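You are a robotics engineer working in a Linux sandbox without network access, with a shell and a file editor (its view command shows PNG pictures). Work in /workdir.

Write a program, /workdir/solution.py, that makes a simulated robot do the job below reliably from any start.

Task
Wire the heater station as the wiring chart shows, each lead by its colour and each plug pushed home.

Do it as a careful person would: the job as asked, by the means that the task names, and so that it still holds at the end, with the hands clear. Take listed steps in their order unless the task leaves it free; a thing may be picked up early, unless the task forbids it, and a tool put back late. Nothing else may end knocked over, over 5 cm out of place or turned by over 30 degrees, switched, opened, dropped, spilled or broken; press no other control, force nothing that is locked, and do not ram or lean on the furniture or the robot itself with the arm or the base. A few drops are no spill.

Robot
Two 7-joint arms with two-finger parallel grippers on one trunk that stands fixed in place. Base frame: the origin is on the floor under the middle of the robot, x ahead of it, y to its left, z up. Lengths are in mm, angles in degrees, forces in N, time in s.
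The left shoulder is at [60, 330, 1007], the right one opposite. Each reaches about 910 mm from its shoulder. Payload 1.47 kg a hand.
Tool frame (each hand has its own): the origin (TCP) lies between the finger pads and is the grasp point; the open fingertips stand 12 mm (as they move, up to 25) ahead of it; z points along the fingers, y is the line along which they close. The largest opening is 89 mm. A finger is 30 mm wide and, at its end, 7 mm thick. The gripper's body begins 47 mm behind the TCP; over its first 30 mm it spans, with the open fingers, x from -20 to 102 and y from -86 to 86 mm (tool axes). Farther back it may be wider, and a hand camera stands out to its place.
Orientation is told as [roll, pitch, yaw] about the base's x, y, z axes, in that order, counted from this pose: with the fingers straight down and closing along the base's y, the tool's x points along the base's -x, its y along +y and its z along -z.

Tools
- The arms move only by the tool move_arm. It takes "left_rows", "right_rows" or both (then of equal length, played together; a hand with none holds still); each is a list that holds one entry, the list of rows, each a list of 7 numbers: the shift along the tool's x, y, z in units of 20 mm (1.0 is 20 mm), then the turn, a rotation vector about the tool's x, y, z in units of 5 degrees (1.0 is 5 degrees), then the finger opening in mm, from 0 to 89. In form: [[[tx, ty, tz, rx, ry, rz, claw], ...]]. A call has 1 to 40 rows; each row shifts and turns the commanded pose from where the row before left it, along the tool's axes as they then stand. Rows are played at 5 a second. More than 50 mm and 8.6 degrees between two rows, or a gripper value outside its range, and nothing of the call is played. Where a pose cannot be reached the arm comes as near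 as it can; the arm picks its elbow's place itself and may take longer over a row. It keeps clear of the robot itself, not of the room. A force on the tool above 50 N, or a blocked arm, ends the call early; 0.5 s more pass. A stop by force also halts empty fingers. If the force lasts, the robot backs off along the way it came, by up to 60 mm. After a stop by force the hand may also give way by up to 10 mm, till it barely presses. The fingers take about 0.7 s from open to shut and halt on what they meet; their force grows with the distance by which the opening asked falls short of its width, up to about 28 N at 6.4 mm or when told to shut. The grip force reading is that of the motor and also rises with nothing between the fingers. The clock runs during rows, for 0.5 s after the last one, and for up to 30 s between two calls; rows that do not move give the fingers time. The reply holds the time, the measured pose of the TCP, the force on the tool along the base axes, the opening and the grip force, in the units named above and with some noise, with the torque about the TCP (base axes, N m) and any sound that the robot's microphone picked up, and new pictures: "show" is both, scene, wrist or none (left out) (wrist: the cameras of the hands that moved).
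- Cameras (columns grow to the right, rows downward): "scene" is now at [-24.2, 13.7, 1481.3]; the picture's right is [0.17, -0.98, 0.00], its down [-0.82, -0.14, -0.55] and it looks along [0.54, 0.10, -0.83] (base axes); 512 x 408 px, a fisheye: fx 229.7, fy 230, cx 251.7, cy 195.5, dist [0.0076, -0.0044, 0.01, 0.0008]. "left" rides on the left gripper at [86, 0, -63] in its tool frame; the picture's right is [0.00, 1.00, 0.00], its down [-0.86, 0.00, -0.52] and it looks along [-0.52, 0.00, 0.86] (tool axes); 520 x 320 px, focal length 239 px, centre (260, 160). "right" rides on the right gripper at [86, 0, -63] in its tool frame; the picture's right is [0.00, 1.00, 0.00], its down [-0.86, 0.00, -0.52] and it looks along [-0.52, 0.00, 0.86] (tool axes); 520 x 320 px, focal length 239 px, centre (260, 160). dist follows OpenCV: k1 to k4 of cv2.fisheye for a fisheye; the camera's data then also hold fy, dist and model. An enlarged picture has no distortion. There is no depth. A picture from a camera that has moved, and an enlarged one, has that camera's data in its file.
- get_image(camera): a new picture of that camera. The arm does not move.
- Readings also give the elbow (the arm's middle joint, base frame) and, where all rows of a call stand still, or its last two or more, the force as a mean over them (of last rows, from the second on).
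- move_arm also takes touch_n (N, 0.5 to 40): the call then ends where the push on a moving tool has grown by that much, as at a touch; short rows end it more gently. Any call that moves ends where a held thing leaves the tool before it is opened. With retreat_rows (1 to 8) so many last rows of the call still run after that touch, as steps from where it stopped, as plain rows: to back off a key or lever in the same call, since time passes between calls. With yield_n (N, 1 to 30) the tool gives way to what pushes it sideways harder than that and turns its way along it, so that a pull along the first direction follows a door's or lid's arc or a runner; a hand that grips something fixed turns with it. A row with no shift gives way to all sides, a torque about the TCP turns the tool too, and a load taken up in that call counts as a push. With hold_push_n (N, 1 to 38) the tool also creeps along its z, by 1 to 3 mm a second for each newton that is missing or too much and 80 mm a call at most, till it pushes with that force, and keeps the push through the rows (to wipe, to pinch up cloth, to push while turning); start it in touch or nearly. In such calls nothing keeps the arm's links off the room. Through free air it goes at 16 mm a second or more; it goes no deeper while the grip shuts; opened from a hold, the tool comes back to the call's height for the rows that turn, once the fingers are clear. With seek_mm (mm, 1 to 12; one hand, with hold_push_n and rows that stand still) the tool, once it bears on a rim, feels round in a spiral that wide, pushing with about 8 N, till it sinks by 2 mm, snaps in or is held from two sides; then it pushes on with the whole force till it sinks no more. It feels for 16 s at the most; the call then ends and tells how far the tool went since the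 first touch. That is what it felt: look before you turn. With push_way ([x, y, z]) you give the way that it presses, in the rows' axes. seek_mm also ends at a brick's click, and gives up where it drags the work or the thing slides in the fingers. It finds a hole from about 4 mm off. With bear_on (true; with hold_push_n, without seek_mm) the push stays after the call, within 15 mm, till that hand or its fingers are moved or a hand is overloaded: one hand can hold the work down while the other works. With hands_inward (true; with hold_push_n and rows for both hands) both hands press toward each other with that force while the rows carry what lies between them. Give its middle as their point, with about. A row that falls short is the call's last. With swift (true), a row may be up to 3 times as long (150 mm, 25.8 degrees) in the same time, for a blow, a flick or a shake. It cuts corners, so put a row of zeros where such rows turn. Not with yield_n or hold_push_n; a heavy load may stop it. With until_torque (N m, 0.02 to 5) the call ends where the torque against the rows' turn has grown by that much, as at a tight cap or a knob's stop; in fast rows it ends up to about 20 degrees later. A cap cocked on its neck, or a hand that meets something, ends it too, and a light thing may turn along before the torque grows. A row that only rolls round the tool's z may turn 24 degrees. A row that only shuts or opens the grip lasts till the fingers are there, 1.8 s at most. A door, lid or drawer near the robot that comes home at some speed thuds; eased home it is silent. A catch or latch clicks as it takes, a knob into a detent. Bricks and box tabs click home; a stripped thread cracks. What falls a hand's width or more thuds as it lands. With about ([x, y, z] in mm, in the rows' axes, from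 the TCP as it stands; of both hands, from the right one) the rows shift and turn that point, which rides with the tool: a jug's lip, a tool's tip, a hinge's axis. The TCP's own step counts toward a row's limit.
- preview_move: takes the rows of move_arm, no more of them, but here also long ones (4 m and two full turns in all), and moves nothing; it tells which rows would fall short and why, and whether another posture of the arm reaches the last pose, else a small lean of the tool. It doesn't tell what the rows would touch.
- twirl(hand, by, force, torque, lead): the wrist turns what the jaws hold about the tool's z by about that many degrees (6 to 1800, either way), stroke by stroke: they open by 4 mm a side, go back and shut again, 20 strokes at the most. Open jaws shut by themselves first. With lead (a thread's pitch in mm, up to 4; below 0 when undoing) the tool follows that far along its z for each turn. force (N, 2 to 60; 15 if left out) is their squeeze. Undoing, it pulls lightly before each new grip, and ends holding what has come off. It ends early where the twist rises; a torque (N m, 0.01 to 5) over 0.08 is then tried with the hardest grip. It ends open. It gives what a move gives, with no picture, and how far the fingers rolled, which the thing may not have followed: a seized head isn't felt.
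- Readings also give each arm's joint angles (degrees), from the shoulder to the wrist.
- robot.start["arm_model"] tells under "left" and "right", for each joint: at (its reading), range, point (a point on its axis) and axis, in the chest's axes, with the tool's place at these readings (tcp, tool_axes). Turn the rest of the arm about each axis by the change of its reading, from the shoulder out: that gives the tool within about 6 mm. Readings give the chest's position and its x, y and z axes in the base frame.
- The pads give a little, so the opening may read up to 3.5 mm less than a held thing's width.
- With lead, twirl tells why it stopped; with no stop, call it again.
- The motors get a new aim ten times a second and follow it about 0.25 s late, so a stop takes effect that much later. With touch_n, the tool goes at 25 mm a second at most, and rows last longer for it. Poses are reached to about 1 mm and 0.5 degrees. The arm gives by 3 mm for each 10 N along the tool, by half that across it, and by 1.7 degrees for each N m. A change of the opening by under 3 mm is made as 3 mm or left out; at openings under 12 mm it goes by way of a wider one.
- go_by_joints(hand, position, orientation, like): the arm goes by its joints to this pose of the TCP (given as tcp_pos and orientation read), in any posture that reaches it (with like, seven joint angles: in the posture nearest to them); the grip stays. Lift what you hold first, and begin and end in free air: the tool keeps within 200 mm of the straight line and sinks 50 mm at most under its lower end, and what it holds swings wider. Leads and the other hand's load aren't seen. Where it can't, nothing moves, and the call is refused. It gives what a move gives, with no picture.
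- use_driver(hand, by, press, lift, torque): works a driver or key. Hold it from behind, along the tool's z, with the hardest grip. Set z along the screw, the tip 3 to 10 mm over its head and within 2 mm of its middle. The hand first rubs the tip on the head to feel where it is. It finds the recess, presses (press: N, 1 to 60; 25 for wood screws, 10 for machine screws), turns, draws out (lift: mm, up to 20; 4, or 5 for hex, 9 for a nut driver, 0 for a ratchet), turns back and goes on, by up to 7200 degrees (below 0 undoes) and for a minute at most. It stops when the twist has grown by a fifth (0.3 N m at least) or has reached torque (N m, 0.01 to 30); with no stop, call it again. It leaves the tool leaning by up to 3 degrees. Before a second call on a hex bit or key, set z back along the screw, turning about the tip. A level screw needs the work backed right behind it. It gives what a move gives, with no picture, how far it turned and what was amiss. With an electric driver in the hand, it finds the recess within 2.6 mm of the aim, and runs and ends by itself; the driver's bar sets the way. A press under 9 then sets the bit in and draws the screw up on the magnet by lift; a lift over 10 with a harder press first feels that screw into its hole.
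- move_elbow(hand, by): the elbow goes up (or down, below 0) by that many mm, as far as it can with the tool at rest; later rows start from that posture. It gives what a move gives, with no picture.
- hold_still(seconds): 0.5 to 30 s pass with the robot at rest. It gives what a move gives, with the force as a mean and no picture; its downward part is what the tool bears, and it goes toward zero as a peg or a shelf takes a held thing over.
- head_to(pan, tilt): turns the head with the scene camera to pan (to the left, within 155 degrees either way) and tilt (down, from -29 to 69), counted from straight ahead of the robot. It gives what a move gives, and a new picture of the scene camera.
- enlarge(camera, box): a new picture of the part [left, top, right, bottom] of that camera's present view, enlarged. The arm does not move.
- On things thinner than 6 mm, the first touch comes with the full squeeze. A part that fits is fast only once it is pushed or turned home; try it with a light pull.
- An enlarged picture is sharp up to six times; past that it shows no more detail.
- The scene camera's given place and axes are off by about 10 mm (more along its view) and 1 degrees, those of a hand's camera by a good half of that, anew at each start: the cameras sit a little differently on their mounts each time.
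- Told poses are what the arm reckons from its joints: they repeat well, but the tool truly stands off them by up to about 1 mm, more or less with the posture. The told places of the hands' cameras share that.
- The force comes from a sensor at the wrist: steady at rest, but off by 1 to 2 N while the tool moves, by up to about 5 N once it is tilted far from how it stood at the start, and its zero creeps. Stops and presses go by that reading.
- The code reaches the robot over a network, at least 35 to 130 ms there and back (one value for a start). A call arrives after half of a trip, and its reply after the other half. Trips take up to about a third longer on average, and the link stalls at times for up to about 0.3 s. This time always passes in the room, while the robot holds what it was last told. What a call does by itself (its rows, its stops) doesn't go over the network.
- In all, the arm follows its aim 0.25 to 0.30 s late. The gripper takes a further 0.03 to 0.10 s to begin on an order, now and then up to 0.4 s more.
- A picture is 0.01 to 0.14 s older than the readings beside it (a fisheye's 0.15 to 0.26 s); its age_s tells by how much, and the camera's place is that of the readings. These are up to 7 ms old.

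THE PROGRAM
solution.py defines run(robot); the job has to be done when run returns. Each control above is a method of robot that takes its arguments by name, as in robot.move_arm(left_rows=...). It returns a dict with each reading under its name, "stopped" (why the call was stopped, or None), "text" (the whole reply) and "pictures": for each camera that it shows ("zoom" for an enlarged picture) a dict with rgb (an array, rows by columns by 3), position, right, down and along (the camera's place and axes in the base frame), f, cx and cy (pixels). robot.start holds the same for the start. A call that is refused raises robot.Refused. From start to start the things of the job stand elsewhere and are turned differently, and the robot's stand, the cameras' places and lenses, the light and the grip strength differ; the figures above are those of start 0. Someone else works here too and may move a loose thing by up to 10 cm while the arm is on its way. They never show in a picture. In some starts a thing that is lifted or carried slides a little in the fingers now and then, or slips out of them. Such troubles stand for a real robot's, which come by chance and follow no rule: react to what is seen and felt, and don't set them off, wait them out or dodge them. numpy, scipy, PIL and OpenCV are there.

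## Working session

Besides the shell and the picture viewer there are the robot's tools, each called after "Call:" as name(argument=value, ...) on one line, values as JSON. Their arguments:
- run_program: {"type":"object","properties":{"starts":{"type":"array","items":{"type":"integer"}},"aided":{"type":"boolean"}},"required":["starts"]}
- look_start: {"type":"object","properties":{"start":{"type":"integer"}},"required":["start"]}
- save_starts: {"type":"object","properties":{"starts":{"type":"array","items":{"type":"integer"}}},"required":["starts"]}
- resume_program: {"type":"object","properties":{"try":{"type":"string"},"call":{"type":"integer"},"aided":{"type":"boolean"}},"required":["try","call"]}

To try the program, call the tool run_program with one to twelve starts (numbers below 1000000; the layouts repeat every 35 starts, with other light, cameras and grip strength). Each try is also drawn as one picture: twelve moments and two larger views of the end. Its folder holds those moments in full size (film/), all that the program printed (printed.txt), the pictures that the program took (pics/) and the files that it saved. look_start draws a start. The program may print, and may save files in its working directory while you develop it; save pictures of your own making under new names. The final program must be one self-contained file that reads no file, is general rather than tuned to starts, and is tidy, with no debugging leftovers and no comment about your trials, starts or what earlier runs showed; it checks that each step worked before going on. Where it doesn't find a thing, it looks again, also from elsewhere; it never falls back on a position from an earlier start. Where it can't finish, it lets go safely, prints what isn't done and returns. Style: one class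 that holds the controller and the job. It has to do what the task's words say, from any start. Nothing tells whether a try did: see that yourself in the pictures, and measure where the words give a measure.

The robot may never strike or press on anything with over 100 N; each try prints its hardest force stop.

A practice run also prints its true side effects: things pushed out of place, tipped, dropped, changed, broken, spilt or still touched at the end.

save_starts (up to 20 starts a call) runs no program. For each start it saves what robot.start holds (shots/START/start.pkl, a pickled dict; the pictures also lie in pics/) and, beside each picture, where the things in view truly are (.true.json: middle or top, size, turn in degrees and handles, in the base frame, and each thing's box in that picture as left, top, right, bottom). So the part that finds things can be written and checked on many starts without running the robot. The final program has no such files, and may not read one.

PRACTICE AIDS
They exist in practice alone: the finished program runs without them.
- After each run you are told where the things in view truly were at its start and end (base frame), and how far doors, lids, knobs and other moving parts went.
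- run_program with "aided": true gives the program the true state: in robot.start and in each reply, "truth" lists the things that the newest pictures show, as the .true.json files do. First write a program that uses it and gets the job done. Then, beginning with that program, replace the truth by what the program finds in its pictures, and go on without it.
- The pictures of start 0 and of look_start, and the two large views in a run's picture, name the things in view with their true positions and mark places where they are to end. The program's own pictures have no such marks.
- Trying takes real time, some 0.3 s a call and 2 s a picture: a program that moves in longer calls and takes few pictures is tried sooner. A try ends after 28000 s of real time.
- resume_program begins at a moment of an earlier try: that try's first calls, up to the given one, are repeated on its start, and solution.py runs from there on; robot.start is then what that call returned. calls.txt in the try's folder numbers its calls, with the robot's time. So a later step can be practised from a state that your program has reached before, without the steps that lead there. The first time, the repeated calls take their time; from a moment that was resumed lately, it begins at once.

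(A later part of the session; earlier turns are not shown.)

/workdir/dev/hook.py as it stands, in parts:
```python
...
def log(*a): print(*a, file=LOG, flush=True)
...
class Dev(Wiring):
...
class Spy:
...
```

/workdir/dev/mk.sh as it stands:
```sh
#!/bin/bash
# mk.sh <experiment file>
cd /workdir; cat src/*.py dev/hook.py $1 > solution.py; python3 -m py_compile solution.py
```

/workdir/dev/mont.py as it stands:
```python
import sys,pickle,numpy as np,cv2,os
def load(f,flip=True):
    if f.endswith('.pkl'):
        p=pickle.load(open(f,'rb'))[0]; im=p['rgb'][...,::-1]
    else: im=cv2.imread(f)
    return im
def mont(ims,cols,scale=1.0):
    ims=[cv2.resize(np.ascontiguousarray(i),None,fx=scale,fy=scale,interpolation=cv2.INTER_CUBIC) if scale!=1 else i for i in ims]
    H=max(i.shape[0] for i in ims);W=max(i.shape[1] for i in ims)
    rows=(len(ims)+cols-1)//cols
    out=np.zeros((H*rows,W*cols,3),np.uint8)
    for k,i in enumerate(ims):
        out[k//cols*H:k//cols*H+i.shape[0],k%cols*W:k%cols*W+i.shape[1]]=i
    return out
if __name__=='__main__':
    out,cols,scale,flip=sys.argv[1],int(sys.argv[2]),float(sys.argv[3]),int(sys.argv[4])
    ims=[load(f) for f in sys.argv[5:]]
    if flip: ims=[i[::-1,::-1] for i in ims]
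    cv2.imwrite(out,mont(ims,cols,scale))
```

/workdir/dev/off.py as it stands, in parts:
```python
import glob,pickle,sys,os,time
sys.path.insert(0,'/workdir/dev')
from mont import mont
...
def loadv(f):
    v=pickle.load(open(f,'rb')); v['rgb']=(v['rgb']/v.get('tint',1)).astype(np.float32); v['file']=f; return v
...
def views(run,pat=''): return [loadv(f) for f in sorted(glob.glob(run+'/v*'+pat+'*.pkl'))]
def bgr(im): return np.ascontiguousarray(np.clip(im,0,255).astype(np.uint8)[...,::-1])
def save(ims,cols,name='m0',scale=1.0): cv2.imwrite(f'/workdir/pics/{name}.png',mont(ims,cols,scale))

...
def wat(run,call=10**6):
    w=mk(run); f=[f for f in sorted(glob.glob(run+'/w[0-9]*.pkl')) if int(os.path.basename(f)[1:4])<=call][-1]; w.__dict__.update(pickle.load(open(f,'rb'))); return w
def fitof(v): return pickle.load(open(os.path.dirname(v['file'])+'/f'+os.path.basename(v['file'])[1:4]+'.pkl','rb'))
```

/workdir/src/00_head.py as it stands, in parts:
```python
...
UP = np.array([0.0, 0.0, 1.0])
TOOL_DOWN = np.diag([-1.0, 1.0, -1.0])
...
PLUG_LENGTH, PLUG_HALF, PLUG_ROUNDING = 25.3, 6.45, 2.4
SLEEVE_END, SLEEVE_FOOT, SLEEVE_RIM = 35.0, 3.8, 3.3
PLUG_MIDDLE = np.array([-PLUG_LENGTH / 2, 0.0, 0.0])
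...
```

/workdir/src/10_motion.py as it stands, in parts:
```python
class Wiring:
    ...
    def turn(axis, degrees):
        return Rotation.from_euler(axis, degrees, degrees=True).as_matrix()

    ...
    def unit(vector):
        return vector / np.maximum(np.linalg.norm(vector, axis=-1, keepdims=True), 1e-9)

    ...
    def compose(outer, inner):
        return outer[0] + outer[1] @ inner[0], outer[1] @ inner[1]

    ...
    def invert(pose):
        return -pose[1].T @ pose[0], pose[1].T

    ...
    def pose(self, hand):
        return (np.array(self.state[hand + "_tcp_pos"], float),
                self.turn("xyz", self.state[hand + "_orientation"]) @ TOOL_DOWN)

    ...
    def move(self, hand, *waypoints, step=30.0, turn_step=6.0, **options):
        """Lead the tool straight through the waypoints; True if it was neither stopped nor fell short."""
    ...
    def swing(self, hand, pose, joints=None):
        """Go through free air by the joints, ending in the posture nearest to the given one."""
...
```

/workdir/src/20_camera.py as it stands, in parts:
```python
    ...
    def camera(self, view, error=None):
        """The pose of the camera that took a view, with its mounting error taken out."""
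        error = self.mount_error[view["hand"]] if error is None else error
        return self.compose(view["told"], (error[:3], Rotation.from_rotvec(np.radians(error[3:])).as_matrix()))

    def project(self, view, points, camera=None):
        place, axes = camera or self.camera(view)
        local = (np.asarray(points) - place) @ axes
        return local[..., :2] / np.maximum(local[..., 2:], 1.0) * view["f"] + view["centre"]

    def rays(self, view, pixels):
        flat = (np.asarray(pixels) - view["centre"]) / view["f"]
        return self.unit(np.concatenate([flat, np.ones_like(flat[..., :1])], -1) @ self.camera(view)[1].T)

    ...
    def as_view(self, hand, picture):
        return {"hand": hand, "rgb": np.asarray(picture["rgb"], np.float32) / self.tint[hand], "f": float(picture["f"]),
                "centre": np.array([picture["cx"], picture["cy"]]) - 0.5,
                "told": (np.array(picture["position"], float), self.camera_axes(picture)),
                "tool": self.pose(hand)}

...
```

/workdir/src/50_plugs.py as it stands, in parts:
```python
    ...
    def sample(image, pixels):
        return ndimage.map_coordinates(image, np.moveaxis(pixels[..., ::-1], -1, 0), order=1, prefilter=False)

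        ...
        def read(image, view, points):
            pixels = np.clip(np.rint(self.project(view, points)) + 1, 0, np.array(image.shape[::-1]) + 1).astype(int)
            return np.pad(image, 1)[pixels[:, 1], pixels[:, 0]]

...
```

```bash
cd /workdir && cat > /tmp/h1.py <<'E'
import sys; sys.path.insert(0,'/workdir/dev')
from off import *
run='/workdir/runs/023_start300'
w=wat(run)
print(w.mount_error)
ims=[]
for v in views(run,'held')[6:]:
    held,r,col=fitof(v)
    im=cv2.resize(bgr(v['rgb']*1.3)[:,130:390],None,fx=2,fy=2,interpolation=cv2.INTER_CUBIC)
    tool=v['tool']
    for pl,c in ((held,(255,255,0)),(r,(255,0,255))):
        along = np.linspace(-1, 1, 11)
        rim, foot = (np.column_stack([0 * along, np.sin(span * along), np.cos(span * along)]) for span in (0.9, 1.7))
        front = np.tile([0.6, 0.0, 0.8], (len(along), 1))
        edge = [-PLUG_ROUNDING, 0, PLUG_HALF - PLUG_ROUNDING] + np.outer(along, [0, 3.5, 0]) + PLUG_ROUNDING * front
        marks = np.vstack([[-SLEEVE_END, 0, 0] + SLEEVE_RIM * rim, [-PLUG_LENGTH, 0, 0] + SLEEVE_FOOT * foot, edge])
        P=w.compose(tool,pl)
        for q in w.project(v,P[0]+marks@P[1].T):
            cv2.circle(im,(int(((q[0]-130)*2+.5)*8),int((q[1]*2+.5)*8)),8,c,-1,cv2.LINE_AA,3)
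    cv2.putText(im,os.path.basename(v['file']),(5,20),0,0.6,(0,255,255),1)
    ims.append(im[60:560,110:410] if 1 else im)
save(ims,5)
E
python /tmp/h1.py; sed -n 1,140p src/20_camera.py
```

```text
{'left': array([ 4.1, -3.5, -2.1, -0.2,  0.1, -0. ]), 'right': array([ 4.7, -5.2, -2.2, -0.1, -0.5, -0.8])}

    # ------------------------------------------------------------------ cameras

    @staticmethod
    def camera_axes(picture):
        return Rotation.from_matrix(np.column_stack([picture[key] for key in ("right", "down", "along")])).as_matrix()

    def camera(self, view, error=None):
        """The pose of the camera that took a view, with its mounting error taken out."""
        error = self.mount_error[view["hand"]] if error is None else error
        return self.compose(view["told"], (error[:3], Rotation.from_rotvec(np.radians(error[3:])).as_matrix()))

    def project(self, view, points, camera=None):
        place, axes = camera or self.camera(view)
        local = (np.asarray(points) - place) @ axes
        return local[..., :2] / np.maximum(local[..., 2:], 1.0) * view["f"] + view["centre"]

    def rays(self, view, pixels):
        flat = (np.asarray(pixels) - view["centre"]) / view["f"]
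        return self.unit(np.concatenate([flat, np.ones_like(flat[..., :1])], -1) @ self.camera(view)[1].T)

    def on_level(self, view, pixels, height):
        place, rays = self.camera(view)[0], self.rays(view, pixels)
        return place + rays * ((height - place[2]) / rays[..., 2:])

    def as_view(self, hand, picture):
        return {"hand": hand, "rgb": np.asarray(picture["rgb"], np.float32) / self.tint[hand], "f": float(picture["f"]),
                "centre": np.array([picture["cx"], picture["cy"]]) - 0.5,
                "told": (np.array(picture["position"], float), self.camera_axes(picture)),
                "tool": self.pose(hand)}

    def photo(self, hand):
        return self.as_view(hand, self.robot.get_image(camera=hand)["pictures"][hand])

    def close_up(self, hand, point, height):
        """An enlarged view about a point that spans at least the given height there."""
        wide = self.robot.start["pictures"][hand]
        view = {"hand": hand, "told": self.compose(self.pose(hand), self.mount[hand]), "f": wide["f"],
                "centre": np.array([wide["cx"], wide["cy"]])}
        size = np.array(wide["rgb"].shape[1::-1], float)
        depth = np.linalg.norm(point - view["told"][0])
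        box = size * np.clip(height * wide["f"] / depth / size[1], 1 / 6, 1.0)
        corner = np.clip(self.project(view, point) - box / 2, 0, size - box)
        reply = self.robot.enlarge(camera=hand, box=[int(round(edge)) for edge in (*corner, *(corner + box))])
        return self.as_view(hand, reply["pictures"]["zoom"])

    def look_pose(self, hand, eye, target, bearing):
        """The tool pose whose camera stands at eye and sees target clear of the fingers.

        The bearing is the way, about the vertical, from the camera toward the fingers."""
        along = self.unit(np.asarray(target, float) - eye)
        right = self.unit(np.cross(self.turn("z", bearing) @ [1.0, 0.0, 0.0] + UP * np.hypot(*along[:2]) * 1e-3, along))
        axes = np.column_stack([right, np.cross(along, right), along]) @ self.turn("x", -7.0)
        return self.compose((np.asarray(eye, float), axes), self.invert(self.mount[hand]))

    def flatten(self, view, origin, across, down, size):
        """The picture of a plane, with the given steps per column and row, and where it holds data."""
        columns, rows = np.meshgrid(np.arange(size[0]), np.arange(size[1]))
        points = origin + columns[..., None] * np.asarray(across) + rows[..., None] * np.asarray(down)
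        pixels = self.project(view, points).astype(np.float32)
        seen = np.all((pixels > 0) & (pixels < np.array(view["rgb"].shape[1::-1]) - 1), -1)
        return cv2.remap(view["rgb"], pixels, None, cv2.INTER_LINEAR, borderMode=cv2.BORDER_REPLICATE), seen
```

View /workdir/pics/m0.png

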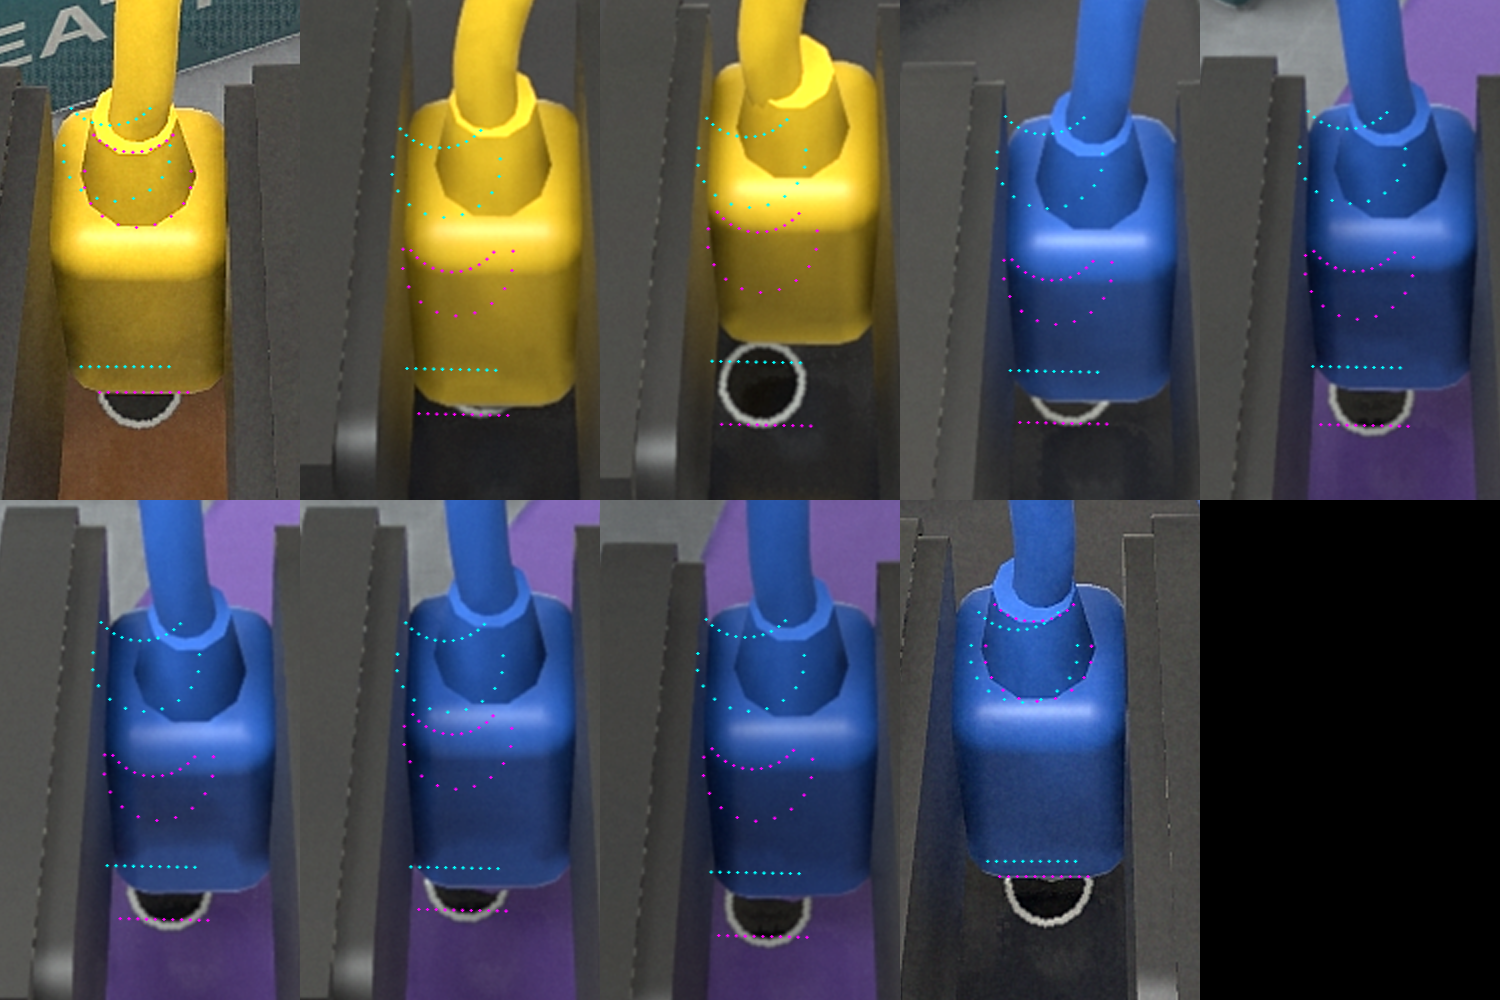

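```bash
cd /workdir && cat src/40_room.py; grep -n "def inspect" -A48 src/*.py | cut -d- -f3- | head -70
```

```text
    # ------------------------------------------------------------------ keeping clear

    @staticmethod
    def hand_balls(gap):
        """Balls (x, y, z, radius; tool frame) that fill the hand at a finger opening."""
        half = gap / 2.0
        tip = FINGER_TIP if gap < 50 else 18.0
        balls = []
        for side in (-1.0, 1.0):
            balls += [(x, side * (half + y), tip, 0.0) for x in (-FINGER_HALF, FINGER_HALF) for y in (0.0, 7.0)]
            balls += [(x, side * (half + 3.5), tip - z, 3.5)
                      for x in (-11.5, -4, 4, 11.5) for z in (3.5, 11, 20, 30, 40)]
            balls += [(x, side * (half + 7), tip - z, 6.0) for x in (-6, 6) for z in (16, 27, 38)]
            balls += [(0, side * (half + 14 + share * (32 - 0.2 * half)), -18 - 24 * share, 11.0)
                      for share in (0, 0.5, 1)]
            balls += [(x, side * y, -58, 10.0) for x in (-13, 13) for y in (15, 45)]
            balls += [(0, side * 30, -75, 26.0), (0, side * 22, -108, 31.0), (0, side * 8, -145, 37.0)]
        balls += [(0, 0, -190, 42.0), (0, 0, -235, 48.0), (-42, 0, -104, 26.0), (96, 0, -85, 22.0)]
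        balls += [(50, 0, -113, 8.0), (65, 0, -104, 8.0), (80, 0, -95, 8.0)]
        return np.array(balls)

    @staticmethod
    def to_block(local, half):
        beyond = np.abs(local) - half
        return np.linalg.norm(np.maximum(beyond, 0), axis=-1) + np.minimum(beyond.max(-1), 0)

    def to_post(self, points, foot, radius, height):
        local = points - foot
        return self.to_block(np.stack([np.hypot(local[..., 0], local[..., 1]), local[..., 2]], -1), [radius, height])

    def to_solids(self, points, board=True):
        """How far points are from the board, the devices, the seated plugs and the chart."""
        distance = points[..., 2] - (self.level - CASE_HEIGHT) if board else np.full(points.shape[:-1], 1e3)
        for device, axes in self.facing.items():
            _, _, case, post = DEVICES[device]
            local = (points - self.middle_of(device)) @ axes
            distance = np.minimum(distance, self.to_block(local - [*case[:2], -CASE_HEIGHT], [*case[2:], CASE_HEIGHT]))
            if post:
                distance = np.minimum(distance, self.to_post(local, [*post[:2], 0], *post[2:]))
        for name in self.filled:
            distance = np.minimum(distance, self.to_post(points, self.sockets[name], 7.5, SLEEVE_END))
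        return np.minimum(distance, self.to_chart(points)) if self.chart else distance

    def to_chart(self, points):
        return self.to_block((points - self.chart[0]) @ self.chart[1], CHART_HALF)

    def hand_room(self, poses, gap, distance):
        """The least distance of the hand at each pose, by a function that gives it for points."""
        balls = self.hand_balls(gap)
        places, axes = np.array([pose[0] for pose in poses]), np.array([pose[1] for pose in poses])
        return (distance(places[:, None] + balls[:, :3] @ axes.transpose(0, 2, 1)) - balls[:, 3]).min(1)

    def crowding(self, poses, gap, distance):
        """For each pose: 0 where the hand has all the room it should, 1 where it touches, more beyond."""
        balls = self.hand_balls(gap)
        wanted = np.clip(1.0 + 0.2 * (FINGER_TIP - balls[:, 2] - balls[:, 3]), 1.0, 15.0)
        places, axes = np.array([pose[0] for pose in poses]), np.array([pose[1] for pose in poses])
        room = distance(places[:, None] + balls[:, :3] @ axes.transpose(0, 2, 1)) - balls[:, 3]
        return np.maximum(np.where(room > 0, 1 - room / wanted, 1 - room / 15.0), 0).max(1)

    def arm_room(self, hand, joints):
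        """The least distance of the forearm and wrist from the solids, in each posture."""
        points = self.forward(hand, joints)[2]
        elbow, wrist = points[:, 3, None], points[:, 5, None]
        line = elbow + np.linspace(0, 1, 6)[:, None] * (wrist - elbow)
        return self.to_solids(line).min(1) - 60.0

    def to_cords(self, but=None):
        """A function that gives the distance of points from the leads as they were last seen."""
        clouds = [cloud for colour, cloud in self.cords.items() if colour != but]
        return self.to_cloud(np.vstack([np.zeros((0, 3)), *clouds]))

    @staticmethod
    def to_cloud(cloud):
        tree = cKDTree(np.vstack([cloud, np.zeros(3)]))
        return lambda points: np.minimum(tree.query(points, distance_upper_bound=90.0)[0], 90.0)

    def swing_room(self, hand, start, end):
        """The least room that the hand has while the joints go evenly from one posture to another."""
        joints = start + np.linspace(0, 1, 25)[:, None] * (end - start)
        poses, cords = list(zip(*self.forward(hand, joints)[:2])), self.to_cords()
        room = self.hand_room(poses, self.claw[hand], lambda points: np.minimum(self.to_solids(points), cords(points)))
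        return min(room.min(), self.arm_room(hand, joints).min())

    def travel(self, hand, pose, joints=None):
        """Bring the empty hand to a pose through free air, by way of higher poses if need be."""
        joints = self.posture(hand, pose) if joints is None else joints
        if joints is None:
            return False
        start, now = self.aim[hand], self.joints(hand)
        for lift in (0.0, 140.0, 200.0, 260.0):
            ends = [(place + UP * max(0.0, self.level + lift - place[2]), axes) for place, axes in (start, pose)]
            postures, arrived = self.solve(hand, np.array([end[0] for end in ends]), np.array([end[1] for end in ends]),
                                           np.array([now, joints]), 12)
            if not arrived.all() or self.swing_room(hand, *postures) < 20:
                continue
            if ends[0][0][2] > start[0][2] + 1 and not self.move(hand, ends[0], touch_n=6):
                return False
            if not self.swing(hand, ends[1], postures[1]):
                return False
            return ends[1][0][2] < pose[0][2] + 1 or self.move(hand, pose, touch_n=6)
        return False

    def look_from(self, hand, eye, target, bearing=None):
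        """Bring a hand's camera to eye, looking at target."""
        eye, target = np.asarray(eye, float), np.asarray(target, float)
        bearing = np.degrees(np.arctan2(*(target - eye)[1::-1])) if bearing is None else bearing
        for change in (0, 35, -35, 70, -70, 120, -120):
            pose = self.look_pose(hand, eye, target, bearing + change)
            if self.hand_room([pose], self.claw[hand], self.to_solids)[0] > 35 and self.travel(hand, pose):
                return True
        return False

    def park(self, hand):
        """Bring a hand up and aside; an arm that is folded too tightly for that is first led out and up."""
        pose = (np.array([380.0, 400.0 * SIDE[hand], self.level + 290]), self.turn("z", 90 * SIDE[hand]) @ TOOL_DOWN)
        for _ in range(3):
            if np.linalg.norm(self.aim[hand][0] - pose[0]) < 20 or self.travel(hand, pose):
                return True
            place, axes = self.pose(hand)
            aloft = np.array([*place[:2], max(place[2], self.level + 230)])
            farther = (aloft + pose[0] + [100, 0, 0]) / 2
            self.move(hand, (aloft, self.steepened(axes, 60.0)), (farther, self.steepened(axes, 80.0)), touch_n=8)
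            self.note(self.robot.move_elbow(hand=hand, by=300))
        return False

    def make_way(self, hand):
        """Park the other hand."""
        return self.park(HANDS[1 - HANDS.index(hand)])
src/30_sockets.py:147:    def inspect(self):
        """Look at the sockets again: follow devices that have moved, and note plugs that are not in."""
        for hand in HANDS:
            self.set_fingers(hand, 89)
        for found in self.overviews():
            holes = found["left"] + found["right"]
            for name, hole in self.sightings(holes, {name: self.sockets[name] for name in self.filled}):
                if hole["score"] > 0.85:
                    self.filled.pop(name, None)
            named = self.name_sockets(holes)
            if len(named) + len(self.filled) == len(self.sockets):
                break
        for device in {name[0] for name in named}:
            names = [name for name in named if name[0] == device]
            old, new = (np.array([places[name] for name in names]) for places in (self.sockets, named))
            bearings = [np.degrees(np.arctan2(*(row[0] - row[-1])[1::-1])) for row in (old, new)]
            turned = self.turn("z", bearings[1] - bearings[0])
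            if np.abs(new - old).max() > 4:
                self.sockets.update({name: new.mean(0) + turned @ (place - old.mean(0))
                                     for name, place in self.sockets.items() if name[0] == device})
        self.set_facing()
        self.sockets_moved = False

    def survey(self):
        """Find all sockets, and from them how the hand cameras really sit."""
        for found in self.overviews():
            named = {hand: self.name_sockets(found[hand]) for hand in HANDS}
            if len({*named["right"], *named["left"]}) == sum(device[1] for device in DEVICES.values()):
                break
        else:
            return False
        self.sockets, sightings = {**named["right"], **named["left"]}, []
        for hand in HANDS:
            own = {name: place for name, place in named[hand].items()
                   if np.linalg.norm(place - self.sockets[name]) < 40}
            sightings += self.sightings(found[hand], {**self.sockets, **own})
        self.adjust(sightings)
        self.set_facing()
        for hand in HANDS:
            side = SIDE[hand]
            target = self.middle_of("controller") + [0, 70 * side, 0]
            self.make_way(hand)
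            for eye, bearing in (((-130, -100 * side, 210), 55 * side), ((-70, 40 * side, 230), 180),
                                 ((-110, 150 * side, 200), -100 * side)):
                if self.look_from(hand, target + eye, target, bearing):
                    sightings += self.sightings(self.sockets_in(self.close_up(hand, target, 190)), self.sockets)
                    self.adjust(sightings)
            greys = [socket["colour"] for name, socket in sightings
                     if socket["view"]["hand"] == hand and name[0] in ("power supply", "controller")]
```

```bash
cd /workdir && echo "PUSH True w/o snap:"; grep -H "PUSH True" runs/*/log.txt | grep -v snap | cut -c1-170; echo "PUSH False:"; grep -H "PUSH False" runs/0{19,2}*/log.txt | cut -c1-170 | grep -v 023_start300; echo seeks; grep -H " seek " runs/0{19,2}*/log.txt | grep -v 023_start300| cut -c1-200; echo pops; grep -H "heard:" runs/*/log.txt | grep -v "heard: snap" | cut -c1-150 | head -20; grep -H "AGAIN" runs/*/log.txt | cut -c1-200; grep -c "PUSH True" runs/*/log.txt | awk -F: '{s+=$2} END {print s}'
```

```text
PUSH True w/o snap:
runs/023_start300/log.txt:[c1386 v202 t2204 r5494]   PUSH True h 3.1  F [-4.9, -6.3, 8.7]  TRUTH [([579.0, 41.0, 764.0], 59), ([652.0, -133.0, 808.0], 9)]
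PUSH False:
runs/019_start15/log.txt:[c210 v59 t454 r783]   PUSH False h 6.4  F [1.8, 5.5, 4.3]  TRUTH [([578.0, 154.0, 807.0], 1), ([577.0, 61.0, 803.0], 1)]
runs/020_start3/log.txt:[c292 v73 t579 r1256]   PUSH False h 25.2 heard: snap F [-1.3, 1.3, 0.6]  TRUTH [([747.0, -203.0, 828.0], 1), ([665.0, -49.0, 801.0], 1)]
runs/020_start3/log.txt:[c367 v83 t726 r1727]   PUSH False h 0.9  F [-1.0, 1.3, 0.8]  TRUTH [([753.0, -176.0, 817.0], 21), ([681.0, -81.0, 802.0], 1)]
seeks
runs/019_start15/log.txt:[c206 v59 t450 r771]   seek ['the left tool went since the first touch: [1.2, 2.1, 0.4]'] 
runs/020_start3/log.txt:[c258 v63 t497 r1079]   seek ['e right tool went since the first touch: [-1.6, -0.5, -13.1]']  it sank and bears again, or is held fro
runs/020_start3/log.txt:[c340 v83 t705 r1627]   seek ['he right tool went since the first touch: [-1.0, 12.2, -0.3]'] 
runs/020_start3/log.txt:[c733 v198 t1501 r3517]   seek ['he right tool went since the first touch: [0.2, -0.6, -11.8]']  it sank and bears again, or is held fro
runs/020_start51/log.txt:[c307 v73 t612 r1363]   seek ['the left tool went since the first touch: [-10.0, 0.4, 1.5]'] 
pops
runs/014_start30/log.txt:       275 heard: pop
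240
```

```bash
cd /workdir && cat > /tmp/h2.py <<'E'
import sys; sys.path.insert(0,'/workdir/dev')
from off import *
from multiprocessing import Pool
def fit(self, view, held, lat=5):
        tool=view['tool']; middle = held[0] + held[1] @ PLUG_MIDDLE
        logs = cv2.GaussianBlur(np.log(view["rgb"] + 20.0), (0, 0), 1.0)
        eye = self.compose(self.invert(tool), self.camera(view))
        shifts = np.array([self.unit(np.cross([0, 1, 0], middle - eye[0])), [0, 1, 0]])
        along = np.linspace(-1, 1, 11)
        rim, foot = (np.column_stack([0 * along, np.sin(span * along), np.cos(span * along)]) for span in (0.9, 1.7))
        front = np.tile([0.6, 0.0, 0.8], (len(along), 1))
        edge = [-PLUG_ROUNDING, 0, PLUG_HALF - PLUG_ROUNDING] + np.outer(along, [0, 3.5, 0]) + PLUG_ROUNDING * front
        marks = np.vstack([[-SLEEVE_END, 0, 0] + SLEEVE_RIM * rim, [-PLUG_LENGTH, 0, 0] + SLEEVE_FOOT * foot, edge])
        across = 0.3 * np.vstack([rim, foot, front])
        best = np.zeros(3); out={}
        for spans, steps in (((6, lat, 16), (0.25, 0.5, 1.0)), ((0.3, 0.5, 1.2), (0.05, 0.1, 0.2))):
            grid = np.mgrid[tuple(slice(-span, span + 1e-6, step) for span, step in zip(spans, steps))]
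            trials = best + grid.reshape(3, -1).T
            axes = self.turn("y", trials[:, 2:]) @ held[1]
            places = middle + trials[:, :2] @ shifts - axes @ PLUG_MIDDLE
            outer, inner = (self.project(view, places[:, None] + points @ axes.transpose(0, 2, 1), eye)
                            for points in (marks + across, marks - across))
            rise = np.stack([self.sample(plane, outer) - self.sample(plane, inner) for plane in cv2.split(logs)], -1)
            rise = rise.reshape(len(trials), 3, len(along), 3) / 0.25
            shade = np.tanh(rise.mean(3)).mean(2)
            parts=np.column_stack([-shade[:,0],shade[:,1],np.tanh(np.linalg.norm(rise[:, 2].mean(1), axis=1))])
            scores = parts.sum(1)
            tot=scores - 0.05 * np.linalg.norm(trials / [2, 1, 5], axis=1)
            index = tot.argmax()
            best = trials[index]
            if 'rival' not in out:
                far=(np.abs(trials[:,0]-best[0])>1.0)|(np.abs(trials[:,2]-best[2])>4)
                j=np.where(far,tot,-9).argmax(); out['rival']=tot[index]-tot[j]; out['rv']=trials[j]-best; out['rp']=parts[j]
        out.update(best=best,parts=parts[index],pose=(places[index],axes[index]))
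        return out
def one(f):
    run=os.path.dirname(f)
    try:
        v=loadv(f); w=wat(run); held,r,col=fitof(v)
    except Exception as e: return None
    t=time.time(); o=fit(w,v,held); o.update(f=f,col=col,hand=v['hand'],old=r,held=held,t=time.time()-t)
    T=[t for t in (v['truth'] or []) if t['name']==col+' plug']
    P=w.compose(v['tool'],o['pose']); c=P[0]-(9.6 if col=='green' else 11.6)*P[1][:,0]
    if T:
        t=min(T,key=lambda t:np.linalg.norm(c-t['centre'])); o['err']=c-t['centre']; o['tilt']=(np.degrees(np.arccos(abs(P[1][2,0]))),t['tilt'])
    return o
if __name__=='__main__':
    fs=[f for f in sorted(glob.glob('/workdir/runs/*/v*held*.pkl')) if int(f.split('/')[3][:3])>=16]
    with Pool(4) as p: R=[o for o in p.map(one,fs) if o]
    pickle.dump(R,open('/tmp/R.pkl','wb'))
    print(len(fs),len(R),np.mean([o['t'] for o in R]))
E
nproc; python /tmp/h2.py && python - <<'E'
import pickle,numpy as np
np.set_printoptions(precision=2,suppress=True,linewidth=200)
R=pickle.load(open('/tmp/R.pkl','rb'))
B=np.array([o['best'] for o in R]); print('best pct',np.percentile(B,[0,2,50,98,100],axis=0).T)
for col in ('red','white','green','yellow','blue'):
    P=np.array([o['parts'] for o in R if o['col']==col]); print(col,len(P),'min',P.min(0),'med',np.median(P,0),'rival',np.percentile([o['rival'] for o in R if o['col']==col],[0,10,50]))
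for o in R:
    d=np.linalg.norm(o['pose'][0]-o['old'][0]); dt=abs(o['tilt'][0]-o['tilt'][1]) if 'tilt' in o else 0
    if d>0.6 or o['rival']<0.12 or dt>2.5 or o['parts'].min()<0.3: print(o['f'][14:-4],o['hand'][0],o['best'],o['parts'],'d%.1f rival %.2f'%(d,o['rival']),o['rv'],np.round(o.get('tilt',0)),o.get('err'))
E
```

```text
2
213 208 1.1063284438389998
best pct [[-4.   -2.69 -0.85  1.02  3.1 ]
 [-1.5  -1.3   0.2   2.8   3.3 ]
 [-7.2  -5.72 -1.6   0.37  0.8 ]]
red 40 min [0.73 0.78 0.9 ] med [0.84 0.87 0.98] rival [0.27 0.51 0.71]
white 40 min [0.76 0.45 0.9 ] med [0.86 0.79 0.99] rival [0.31 0.4  0.63]
green 43 min [0.62 0.61 0.78] med [0.81 0.8  0.9 ] rival [0.2  0.36 0.68]
yellow 41 min [0.72 0.71 0.92] med [0.86 0.86 0.99] rival [0.42 0.53 0.73]
blue 44 min [0.7  0.73 0.89] med [0.86 0.83 0.96] rival [0.41 0.51 0.71]Traceback (most recent call last):
  File "<stdin>", line 8, in <module>
ValueError: setting an array element with a sequence. The requested array has an inhomogeneous shape after 2 dimensions. The detected shape was (2, 3) + inhomogeneous part.
```

```bash
cd /workdir && python - <<'E'
import pickle,numpy as np
np.set_printoptions(precision=2,suppress=True,linewidth=200)
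R=pickle.load(open('/tmp/R.pkl','rb'))
for o in R:
    old=o['old']
    if len(old[0])!=3 or np.ndim(old[0][0]): continue
    d=np.linalg.norm(o['pose'][0]-old[0]); dt=abs(o['tilt'][0]-o['tilt'][1]) if 'tilt' in o else 0
    if (d>0.6 and o['f'][14:17]>='019') or o['rival']<0.3 or dt>2.5 or o['parts'].min()<0.55: print(o['f'][14:-4],o['hand'][0],o['best'],o['parts'],'d%.1f rival %.2f'%(d,o['rival']),o['rv'],np.round(o.get('tilt',0)),o.get('err'))
import collections
D=collections.defaultdict(list)
for o in R: D[(o['f'].split('/')[3],o['hand'])].append(o['best'][1])
print(np.array(sorted(np.median(v) for v in D.values())))
E=np.array([o['err'] for o in R if 'err' in o]); print(E.mean(0),E.std(0))
E
```

```text
023_start300/v032_heldred l [-1.55  0.5  -4.8 ] [0.88 0.82 0.99] d0.0 rival 0.27 [-1.25  0.   -4.  ] [5. 5.] [-0.74 -0.76 -0.68]
023_start300/v092_heldyellow r [-1.45  3.3  -6.  ] [0.84 0.79 0.99] d2.6 rival 0.73 [-3.  -2.5 13. ] [6. 6.] [ 1.68 -3.43 -1.92]
023_start300/v121_heldyellow r [ 1.55  2.8  -0.8 ] [0.72 0.88 0.99] d6.2 rival 0.60 [-6.5 -2.   3. ] [0. 1.] [-0.48 -3.38  0.63]
023_start300/v155_heldblue r [-2.   3.1 -2. ] [0.86 0.87 0.98] d2.7 rival 0.44 [-1.25  0.   -3.  ] [2. 2.] [ 0.26 -4.02  0.47]
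023_start300/v165_heldblue r [-1.55  2.8  -1.6 ] [0.87 0.82 0.98] d3.1 rival 0.49 [-1.75 -0.5  -5.  ] [1. 1.] [ 2.03 -2.18 -0.49]
023_start300/v175_heldblue r [-1.45  3.1  -2.6 ] [0.87 0.86 0.99] d2.7 rival 0.50 [-1.25  0.   -3.  ] [2. 2.] [ 1.63 -3.16  1.07]
023_start300/v185_heldblue r [-0.8  2.8 -5. ] [0.81 0.81 0.99] d2.6 rival 0.41 [-1.25  0.   -3.  ] [5. 4.] [ 1.39 -2.13 -0.53]
023_start300/v201_heldblue r [-1.35  2.9  -3.6 ] [0.84 0.83 0.97] d3.4 rival 0.52 [-1.75  0.   -5.  ] [4. 3.] [ 1.21 -3.24 -1.12]
[-1.3  -1.3  -1.25 -1.1  -1.05 -0.9  -0.85 -0.8  -0.8  -0.75 -0.7  -0.6  -0.55 -0.55 -0.5  -0.4  -0.35 -0.35 -0.15  0.05  0.1   0.2   0.25  0.25  0.35  0.35  0.45  0.45  0.6   0.6   0.6   0.8   0.95
  1.    1.05  1.1   1.15  1.4   1.6   1.75  2.9 ]
[-0.09 -0.05 -0.69] [0.94 1.16 1.2 ]
```

```bash
cd /workdir && cat runs/022_start490/pics/185_zoom.json | head -c 600; echo; cat > /tmp/h3.py <<'E'
import sys,json; sys.path.insert(0,'/workdir/dev'); sys.path.insert(0,'/tmp')
from off import *
from h2 import fit
from PIL import Image
ims=[]
for s,n,hand in ((300,457,'right'),(490,185,'left'),(337,557,'right'),(337,343,'left')):
    w=wat(f'/workdir/runs/023_start{s}')
    j=json.load(open(f'/workdir/runs/022_start{s}/pics/{n}_zoom.json')); j['rgb']=np.array(Image.open(f'/workdir/runs/022_start{s}/pics/{n}_zoom.png').convert('RGB'))
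    v=w.as_view(hand,j); v['tool']=w.compose(v['told'],w.invert(w.mount[hand]))
    pin=w.unit(v['tool'][1].T@-UP*[1,0,1]); sq=np.column_stack([pin,[0,1,0],np.cross(pin,[0,1,0])])
    # the picture is centred on the plug's middle
    eye=w.compose(w.invert(v['tool']),w.camera(v)); ray=v['tool'][1].T@w.rays(v,np.array([259.5,159.5]))
    t=(-6.0-eye[0][0])/ray[0]; mid=eye[0]+t*ray; mid[1]=0
    held=(mid-sq@PLUG_MIDDLE,sq)
    im=cv2.resize(bgr(v['rgb']*1.1)[:,130:390],None,fx=2,fy=2,interpolation=cv2.INTER_CUBIC)
    for lat,c in ((1.5,(255,0,255)),(5,(255,255,0))):
        o=fit(w,v,held,lat); print(s,n,lat,o['best'],o['parts'],held[0],np.degrees(np.arctan2(pin[2],-pin[0])))
        along = np.linspace(-1, 1, 11)
        rim, foot = (np.column_stack([0 * along, np.sin(span * along), np.cos(span * along)]) for span in (0.9, 1.7))
        front = np.tile([0.6, 0.0, 0.8], (len(along), 1))
        edge = [-PLUG_ROUNDING, 0, PLUG_HALF - PLUG_ROUNDING] + np.outer(along, [0, 3.5, 0]) + PLUG_ROUNDING * front
        marks = np.vstack([[-SLEEVE_END, 0, 0] + SLEEVE_RIM * rim, [-PLUG_LENGTH, 0, 0] + SLEEVE_FOOT * foot, edge])
        P=w.compose(v['tool'],o['pose'])
        for q in w.project(v,P[0]+marks@P[1].T):
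            cv2.circle(im,(int(((q[0]-130)*2+.5)*8),int((q[1]*2+.5)*8)),16 if lat<2 else 8,c,-1,cv2.LINE_AA,3)
    ims.append(im[40:540,110:410])
save(ims,4)
E
python /tmp/h3.py; grep " take \| held " runs/023_start490/log.txt | sed -n 5,8p | cut -c1-200;  grep " take \| held " runs/023_start337/log.txt | sed -n '11,12p;17,18p' | cut -c1-200
```

```text
{"position": [634.8, 229.1, 942.6], "right": [-0.4973, -0.8676, -0.0007], "down": [-0.7106, 0.4079, -0.5733], "along": [0.4976, -0.2845, -0.8194], "f": 789.3, "cx": 278.1, "cy": -118.8, "age_s": 0.099}
300 457 1.5 [-4.   0.9  3.2] [0.6 0.1 1. ] [-18.    0.   24.7] 18.106963051110963
300 457 5 [ 0.9  3.2 -6.2] [0.8 0.8 1. ] [-18.    0.   24.7] 18.106963051110963
490 185 1.5 [-0.4 -1.8 -3.8] [ 0.5 -0.   0.7] [-17.6   0.   29.6] 23.922091075087096
490 185 5 [-0.4 -1.8 -3.8] [ 0.5 -0.   0.7] [-17.6   0.   29.6] 23.922091075087096
337 557 1.5 [-1.  -0.6 -1. ] [0.8 0.8 0.9] [-18.    0.   31.2] 17.884573346457056
337 557 5 [-1.  -0.6 -1. ] [0.8 0.8 0.9] [-18.    0.   31.2] 17.884573346457056
337 343 1.5 [ -0.3   0.4 -14.2] [0.8 0.6 0.9] [-16.9   0.   33. ] 30.092902003991338
337 343 5 [ -0.3   0.4 -14.2] [0.8 0.6 0.9] [-16.9   0.   33. ] 30.092902003991338
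[c139 v40 t274 r530] take {'cost': 1.53, 'hand': 'left', 'lean': 18.0, 'roll': -4.23, 'socket': ('power supply', 0), 'heading': 20.0} c[534.7  -6.8 757.2] yaw -89 pitch 4.4 roll -3
[c153 v43 t296 r612]   held  p[-16.6  -0.4  28.3] lean 14.5 skew 0.0 roll 0 gap 13.3  ERR [1.4 1.8 1.1] tilt 3/4
[c186 v50 t360 r729] take {'cost': 0.09, 'hand': 'left', 'lean': 24.0, 'roll': 2.89, 'socket': ('jar warmer', 0), 'heading': 10.0} c[552.6 264.7 762.6] yaw 163 pitch 23.6 roll -3
[c200 v53 t381 r800]   held  p[-17.5  -0.5  26. ] lean 23.5 skew 0.0 roll 0 gap 13.3  ERR [1.  1.4 0.7] tilt 1/1
[c290 v70 t533 r1088] take {'cost': 2.96, 'hand': 'left', 'lean': 30.0, 'roll': -177.66, 'socket': ('heat probe', 0), 'heading': -30.0} c[588.6 237.4 764.1] yaw 139 pitch 31.3 roll -25
[c304 v73 t566 r1218]   held  p[-16.   -0.1  28. ] lean 27.6 skew 0.0 roll 0 gap 13.2  ERR [-0.5 -0.2 -1.4] tilt 3/2
[c457 v104 t853 r1936] take {'cost': 1.45, 'hand': 'right', 'lean': 18.0, 'roll': -0.6, 'socket': ('wand dock', 0), 'heading': 30.0} c[ 517.2 -276.8  756.6] yaw -90 pitch -0.0 roll 1
[c471 v107 t874 r2017]   held  p[-17.1  -1.   28.2] lean 18.3 skew 0.0 roll 0 gap 13.2  ERR [-1.9  1.5 -2.3] tilt 0/1
```

View /workdir/pics/m0.png

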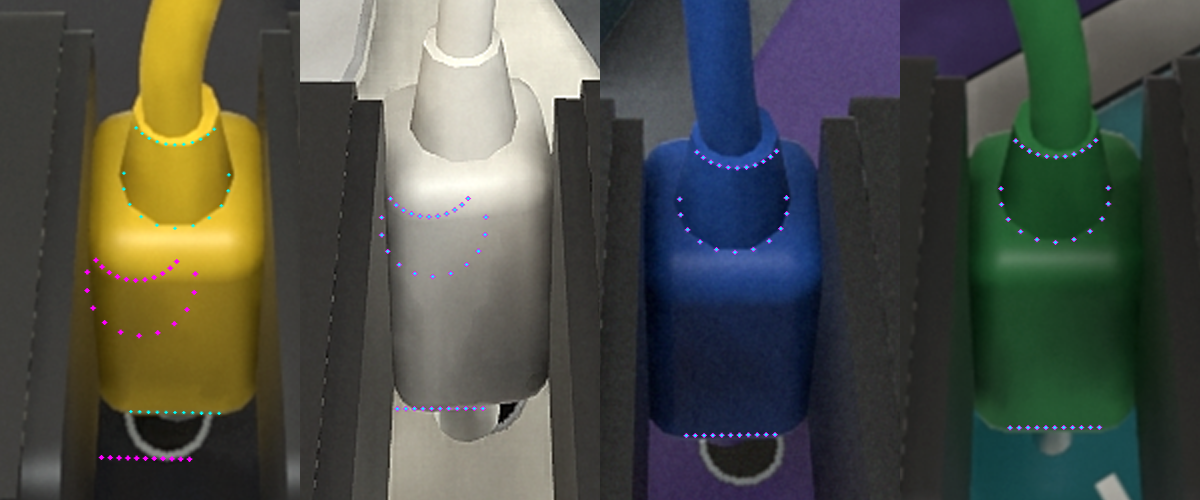

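```bash
cd /workdir && sed -i 's/def fit(self, view, held, lat=5):/def fit(self, view, held, lat=5, tilt=36, far=8):/; s/((6, lat, 16), (0.25, 0.5, 1.0))/((far, lat, tilt), (1\/3, 0.5, 1.2))/; s/trials \/ \[2, 1, 5\]/trials \/ [2, 2, 8]/; s/Pool(4)/Pool(2)/' /tmp/h2.py && cp /tmp/R.pkl /tmp/R0.pkl && python /tmp/h3.py && python /tmp/h2.py && python - <<'E'
import pickle,numpy as np,re,glob
np.set_printoptions(precision=2,suppress=True,linewidth=200)
R=pickle.load(open('/tmp/R.pkl','rb')); R0=pickle.load(open('/tmp/R0.pkl','rb'))
for o,p in zip(R,R0):
    if np.abs((o['best']-p['best'])/[1,1,4]).max()>0.3 or o['rival']<0.2: print(o['f'][14:-4],o['best'],p['best'],o['parts'],p['parts'],'%.2f'%o['rival'],o['rv'])
print(np.min([o['parts'] for o in R],0))
F=[];T=[]
for f in glob.glob('runs/02*/log.txt')+glob.glob('runs/019*/log.txt'):
    L=open(f).read().splitlines()
    for a,b in zip(L,L[1:]):
        if ' trace ' in a and 'PUSH True' in b and 'snap' in b:
            t=[tuple(map(float,m)) for m in re.findall(r'(-?[\d.]+):(-?\d+)/',a)]
            if not t: continue
            F.append(max(x[1] for x in t)); pin=14 if t[0][0]>16.2 else 10
            T.append(next(x[0] for x in t if x[1]>=2)-pin)
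print(len(F),np.percentile(F,[0,50,90,99,100]),np.percentile(T,[0,2,10,50,90,100]))
E
cat > dev/e10.py <<'E'

def run(robot):
    w=Dev(Spy(robot)); h='right'
    for opt in ({}, {'touch_n':8}):
        p=(np.array([640.,-100,1000]),TOOL_DOWN@w.turn('z',90))
        print(w.swing(h,p), w.pose(h)[0])
        r=w.move(h,(p[0]+[0,0,330],p[1]),**opt); print(opt,r,w.pose(h)[0],w.aim[h][0],w.state['stopped'],[l for l in w.state['text'].splitlines() if 'reach' in l])
        r=w.move(h,(w.aim[h][0]+[-20,0,-20],p[1])); print('  then',r,w.pose(h)[0],w.aim[h][0],w.state['stopped'],[l for l in w.state['text'].splitlines() if 'reach' in l])
E
dev/mk.sh dev/e10.py
```

```text
300 457 1.5 [-4.   0.9  3.2] [0.6 0.1 1. ] [-18.    0.   24.7] 18.106963051110963
300 457 5 [ 0.9  3.2 -6.2] [0.8 0.8 1. ] [-18.    0.   24.7] 18.106963051110963
490 185 1.5 [  2.2   0.4 -24.6] [0.6 0.2 0.8] [-17.6   0.   29.6] 23.922091075087096
490 185 5 [  2.2   0.4 -24.6] [0.6 0.2 0.8] [-17.6   0.   29.6] 23.922091075087096
337 557 1.5 [-1.  -0.6 -1. ] [0.8 0.8 0.9] [-18.    0.   31.2] 17.884573346457056
337 557 5 [-1.  -0.6 -1. ] [0.8 0.8 0.9] [-18.    0.   31.2] 17.884573346457056
337 343 1.5 [ -0.3   0.4 -14. ] [0.8 0.5 0.9] [-16.9   0.   33. ] 30.092902003991338
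337 343 5 [ -0.3   0.4 -14. ] [0.8 0.5 0.9] [-16.9   0.   33. ] 30.092902003991338
213 208 1.0098694688998735
019_start5/v108_heldblue [-1.52 -0.2  -0.8 ] [-1.15 -0.2   0.4 ] [0.85 0.8  0.96] [0.86 0.82 0.92] 0.73 [1.33 0.   3.6 ]
020_start15/v058_heldwhite [-0.8  1.2 -3.2] [-0.45  1.2  -2.  ] [0.91 0.88 0.99] [0.93 0.9  0.98] 0.60 [1.67 0.   4.8 ]
020_start45/v062_heldgreen [-0.05  0.3  -3.8 ] [ 0.5  0.3 -2.2] [0.8  0.75 0.97] [0.81 0.85 0.86] 0.75 [-2.67 -2.5  14.4 ]
020_start47/v102_heldblue [-0.67  0.4  -1.2 ] [-0.3  0.4 -0.2] [0.82 0.74 0.96] [0.82 0.78 0.91] 0.86 [-2.67  0.   -7.2 ]
020_start48/v072_heldgreen [-1.62  1.3  -6.  ] [-0.85  1.3  -4.  ] [0.78 0.61 0.84] [0.78 0.74 0.89] 0.52 [ 9.33 -0.5  40.8 ]
020_start48/v102_heldblue [-1.57 -0.1  -1.8 ] [-1.2 -0.1 -0.8] [0.81 0.79 0.94] [0.81 0.83 0.91] 0.79 [-2.  0. -6.]
[0.62 0.45 0.82]
199 [11.  14.  16.  25.1 34. ] [-4.8  -4.   -2.82 -1.1   1.9   4.3 ]
```

View /workdir/pics/m0.png

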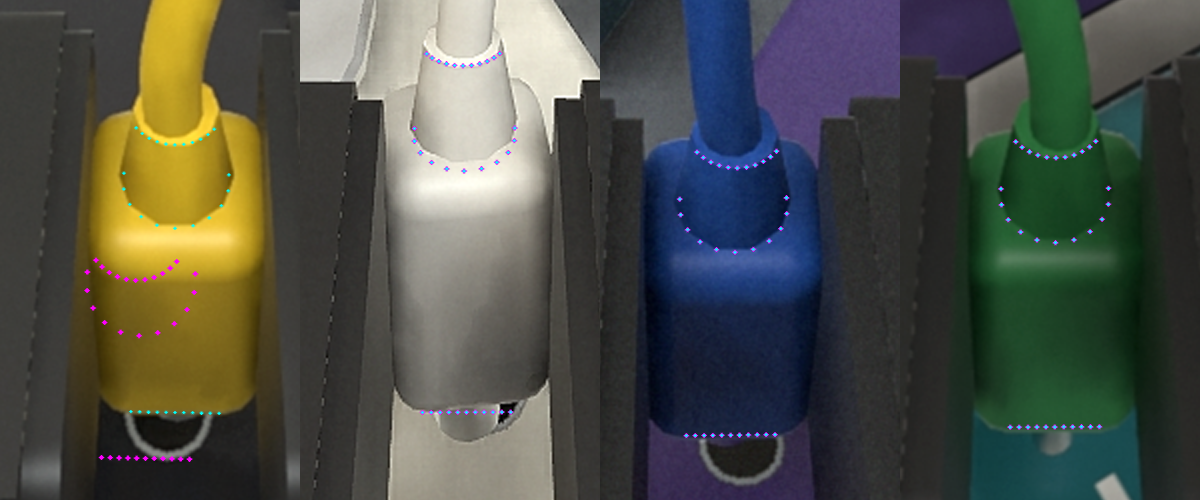

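Call:
run_program(starts=[0], aided=true)

```text
start 0: the program ran to its end; ended at 12 s after 6 calls; force stops 0; side effects: none; picture: runs/024_start0/film.png
truly, at the start (base frame, mm): red lead middle [576.0, 127.0, 754.0]; red plug middle [577.0, 264.0, 757.0], turned 43.0 degrees; red plug middle [577.0, -10.0, 757.0], turned 135.0 degrees; white lead middle [533.0, 127.0, 754.0]; white plug middle [534.0, 264.0, 757.0], turned 43.0 degrees; white plug middle [534.0, -10.0, 757.0], turned 135.0 degrees; green lead middle [490.0, 127.0, 754.0]; green plug middle [491.0, 266.0, 757.0], turned 60.0 degrees; green plug middle [491.0, -12.0, 757.0], turned 118.0 degrees; yellow lead middle [567.0, -233.0, 754.0]; yellow plug middle [570.0, -96.0, 757.0], turned 24.0 degrees; yellow plug middle [570.0, -370.0, 757.0], turned 150.0 degrees; blue lead middle [509.0, -233.0, 754.0]; blue plug middle [512.0, -96.0, 757.0], turned 24.0 degrees; blue plug middle [512.0, -370.0, 757.0], turned 150.0 degrees; jar warmer middle [697.0, 222.0, 773.0], turned -90.0 degrees
truly, at the end (base frame, mm): red lead middle [576.0, 127.0, 754.0]; red plug middle [577.0, 264.0, 757.0], turned 43.0 degrees; red plug middle [577.0, -10.0, 757.0], turned 135.0 degrees; white lead middle [533.0, 127.0, 754.0]; white plug middle [534.0, 264.0, 757.0], turned 43.0 degrees; white plug middle [534.0, -10.0, 757.0], turned 135.0 degrees; green lead middle [490.0, 127.0, 754.0]; green plug middle [491.0, 266.0, 757.0], turned 60.0 degrees; green plug middle [491.0, -12.0, 757.0], turned 118.0 degrees; yellow lead middle [567.0, -233.0, 754.0]; yellow plug middle [570.0, -96.0, 757.0], turned 24.0 degrees; yellow plug middle [570.0, -370.0, 757.0], turned 150.0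 degrees; blue lead middle [509.0, -233.0, 754.0]; blue plug middle [512.0, -96.0, 757.0], turned 24.0 degrees; blue plug middle [512.0, -370.0, 757.0], turned 150.0 degrees; station controller middle [697.0, -53.0, 777.0], turned -90.0 degrees
True [ 640.4 -100.2  999.6]
{} False [ 639.2 -100.3 1109.3] [ 640. -100. 1330.] None ['right hand out of reach, approached as far as the arm can: row 4 (row 4: the arm is stretched; short by 11.0 mm and 0.0 degrees)']
  then False [ 619.  -101.  1088.5] [ 620. -100. 1310.] None []
True [639.8 -99.9 999.3]
{'touch_n': 8} False [ 638.8 -100.  1109.5] [ 640. -100. 1330.] None ['right hand out of reach, approached as far as the arm can: row 4 (row 4: the arm is stretched; short by 11.0 mm and 0.0 degrees)']
  then False [ 618.6 -100.  1088.6] [ 620. -100. 1310.] None []
```

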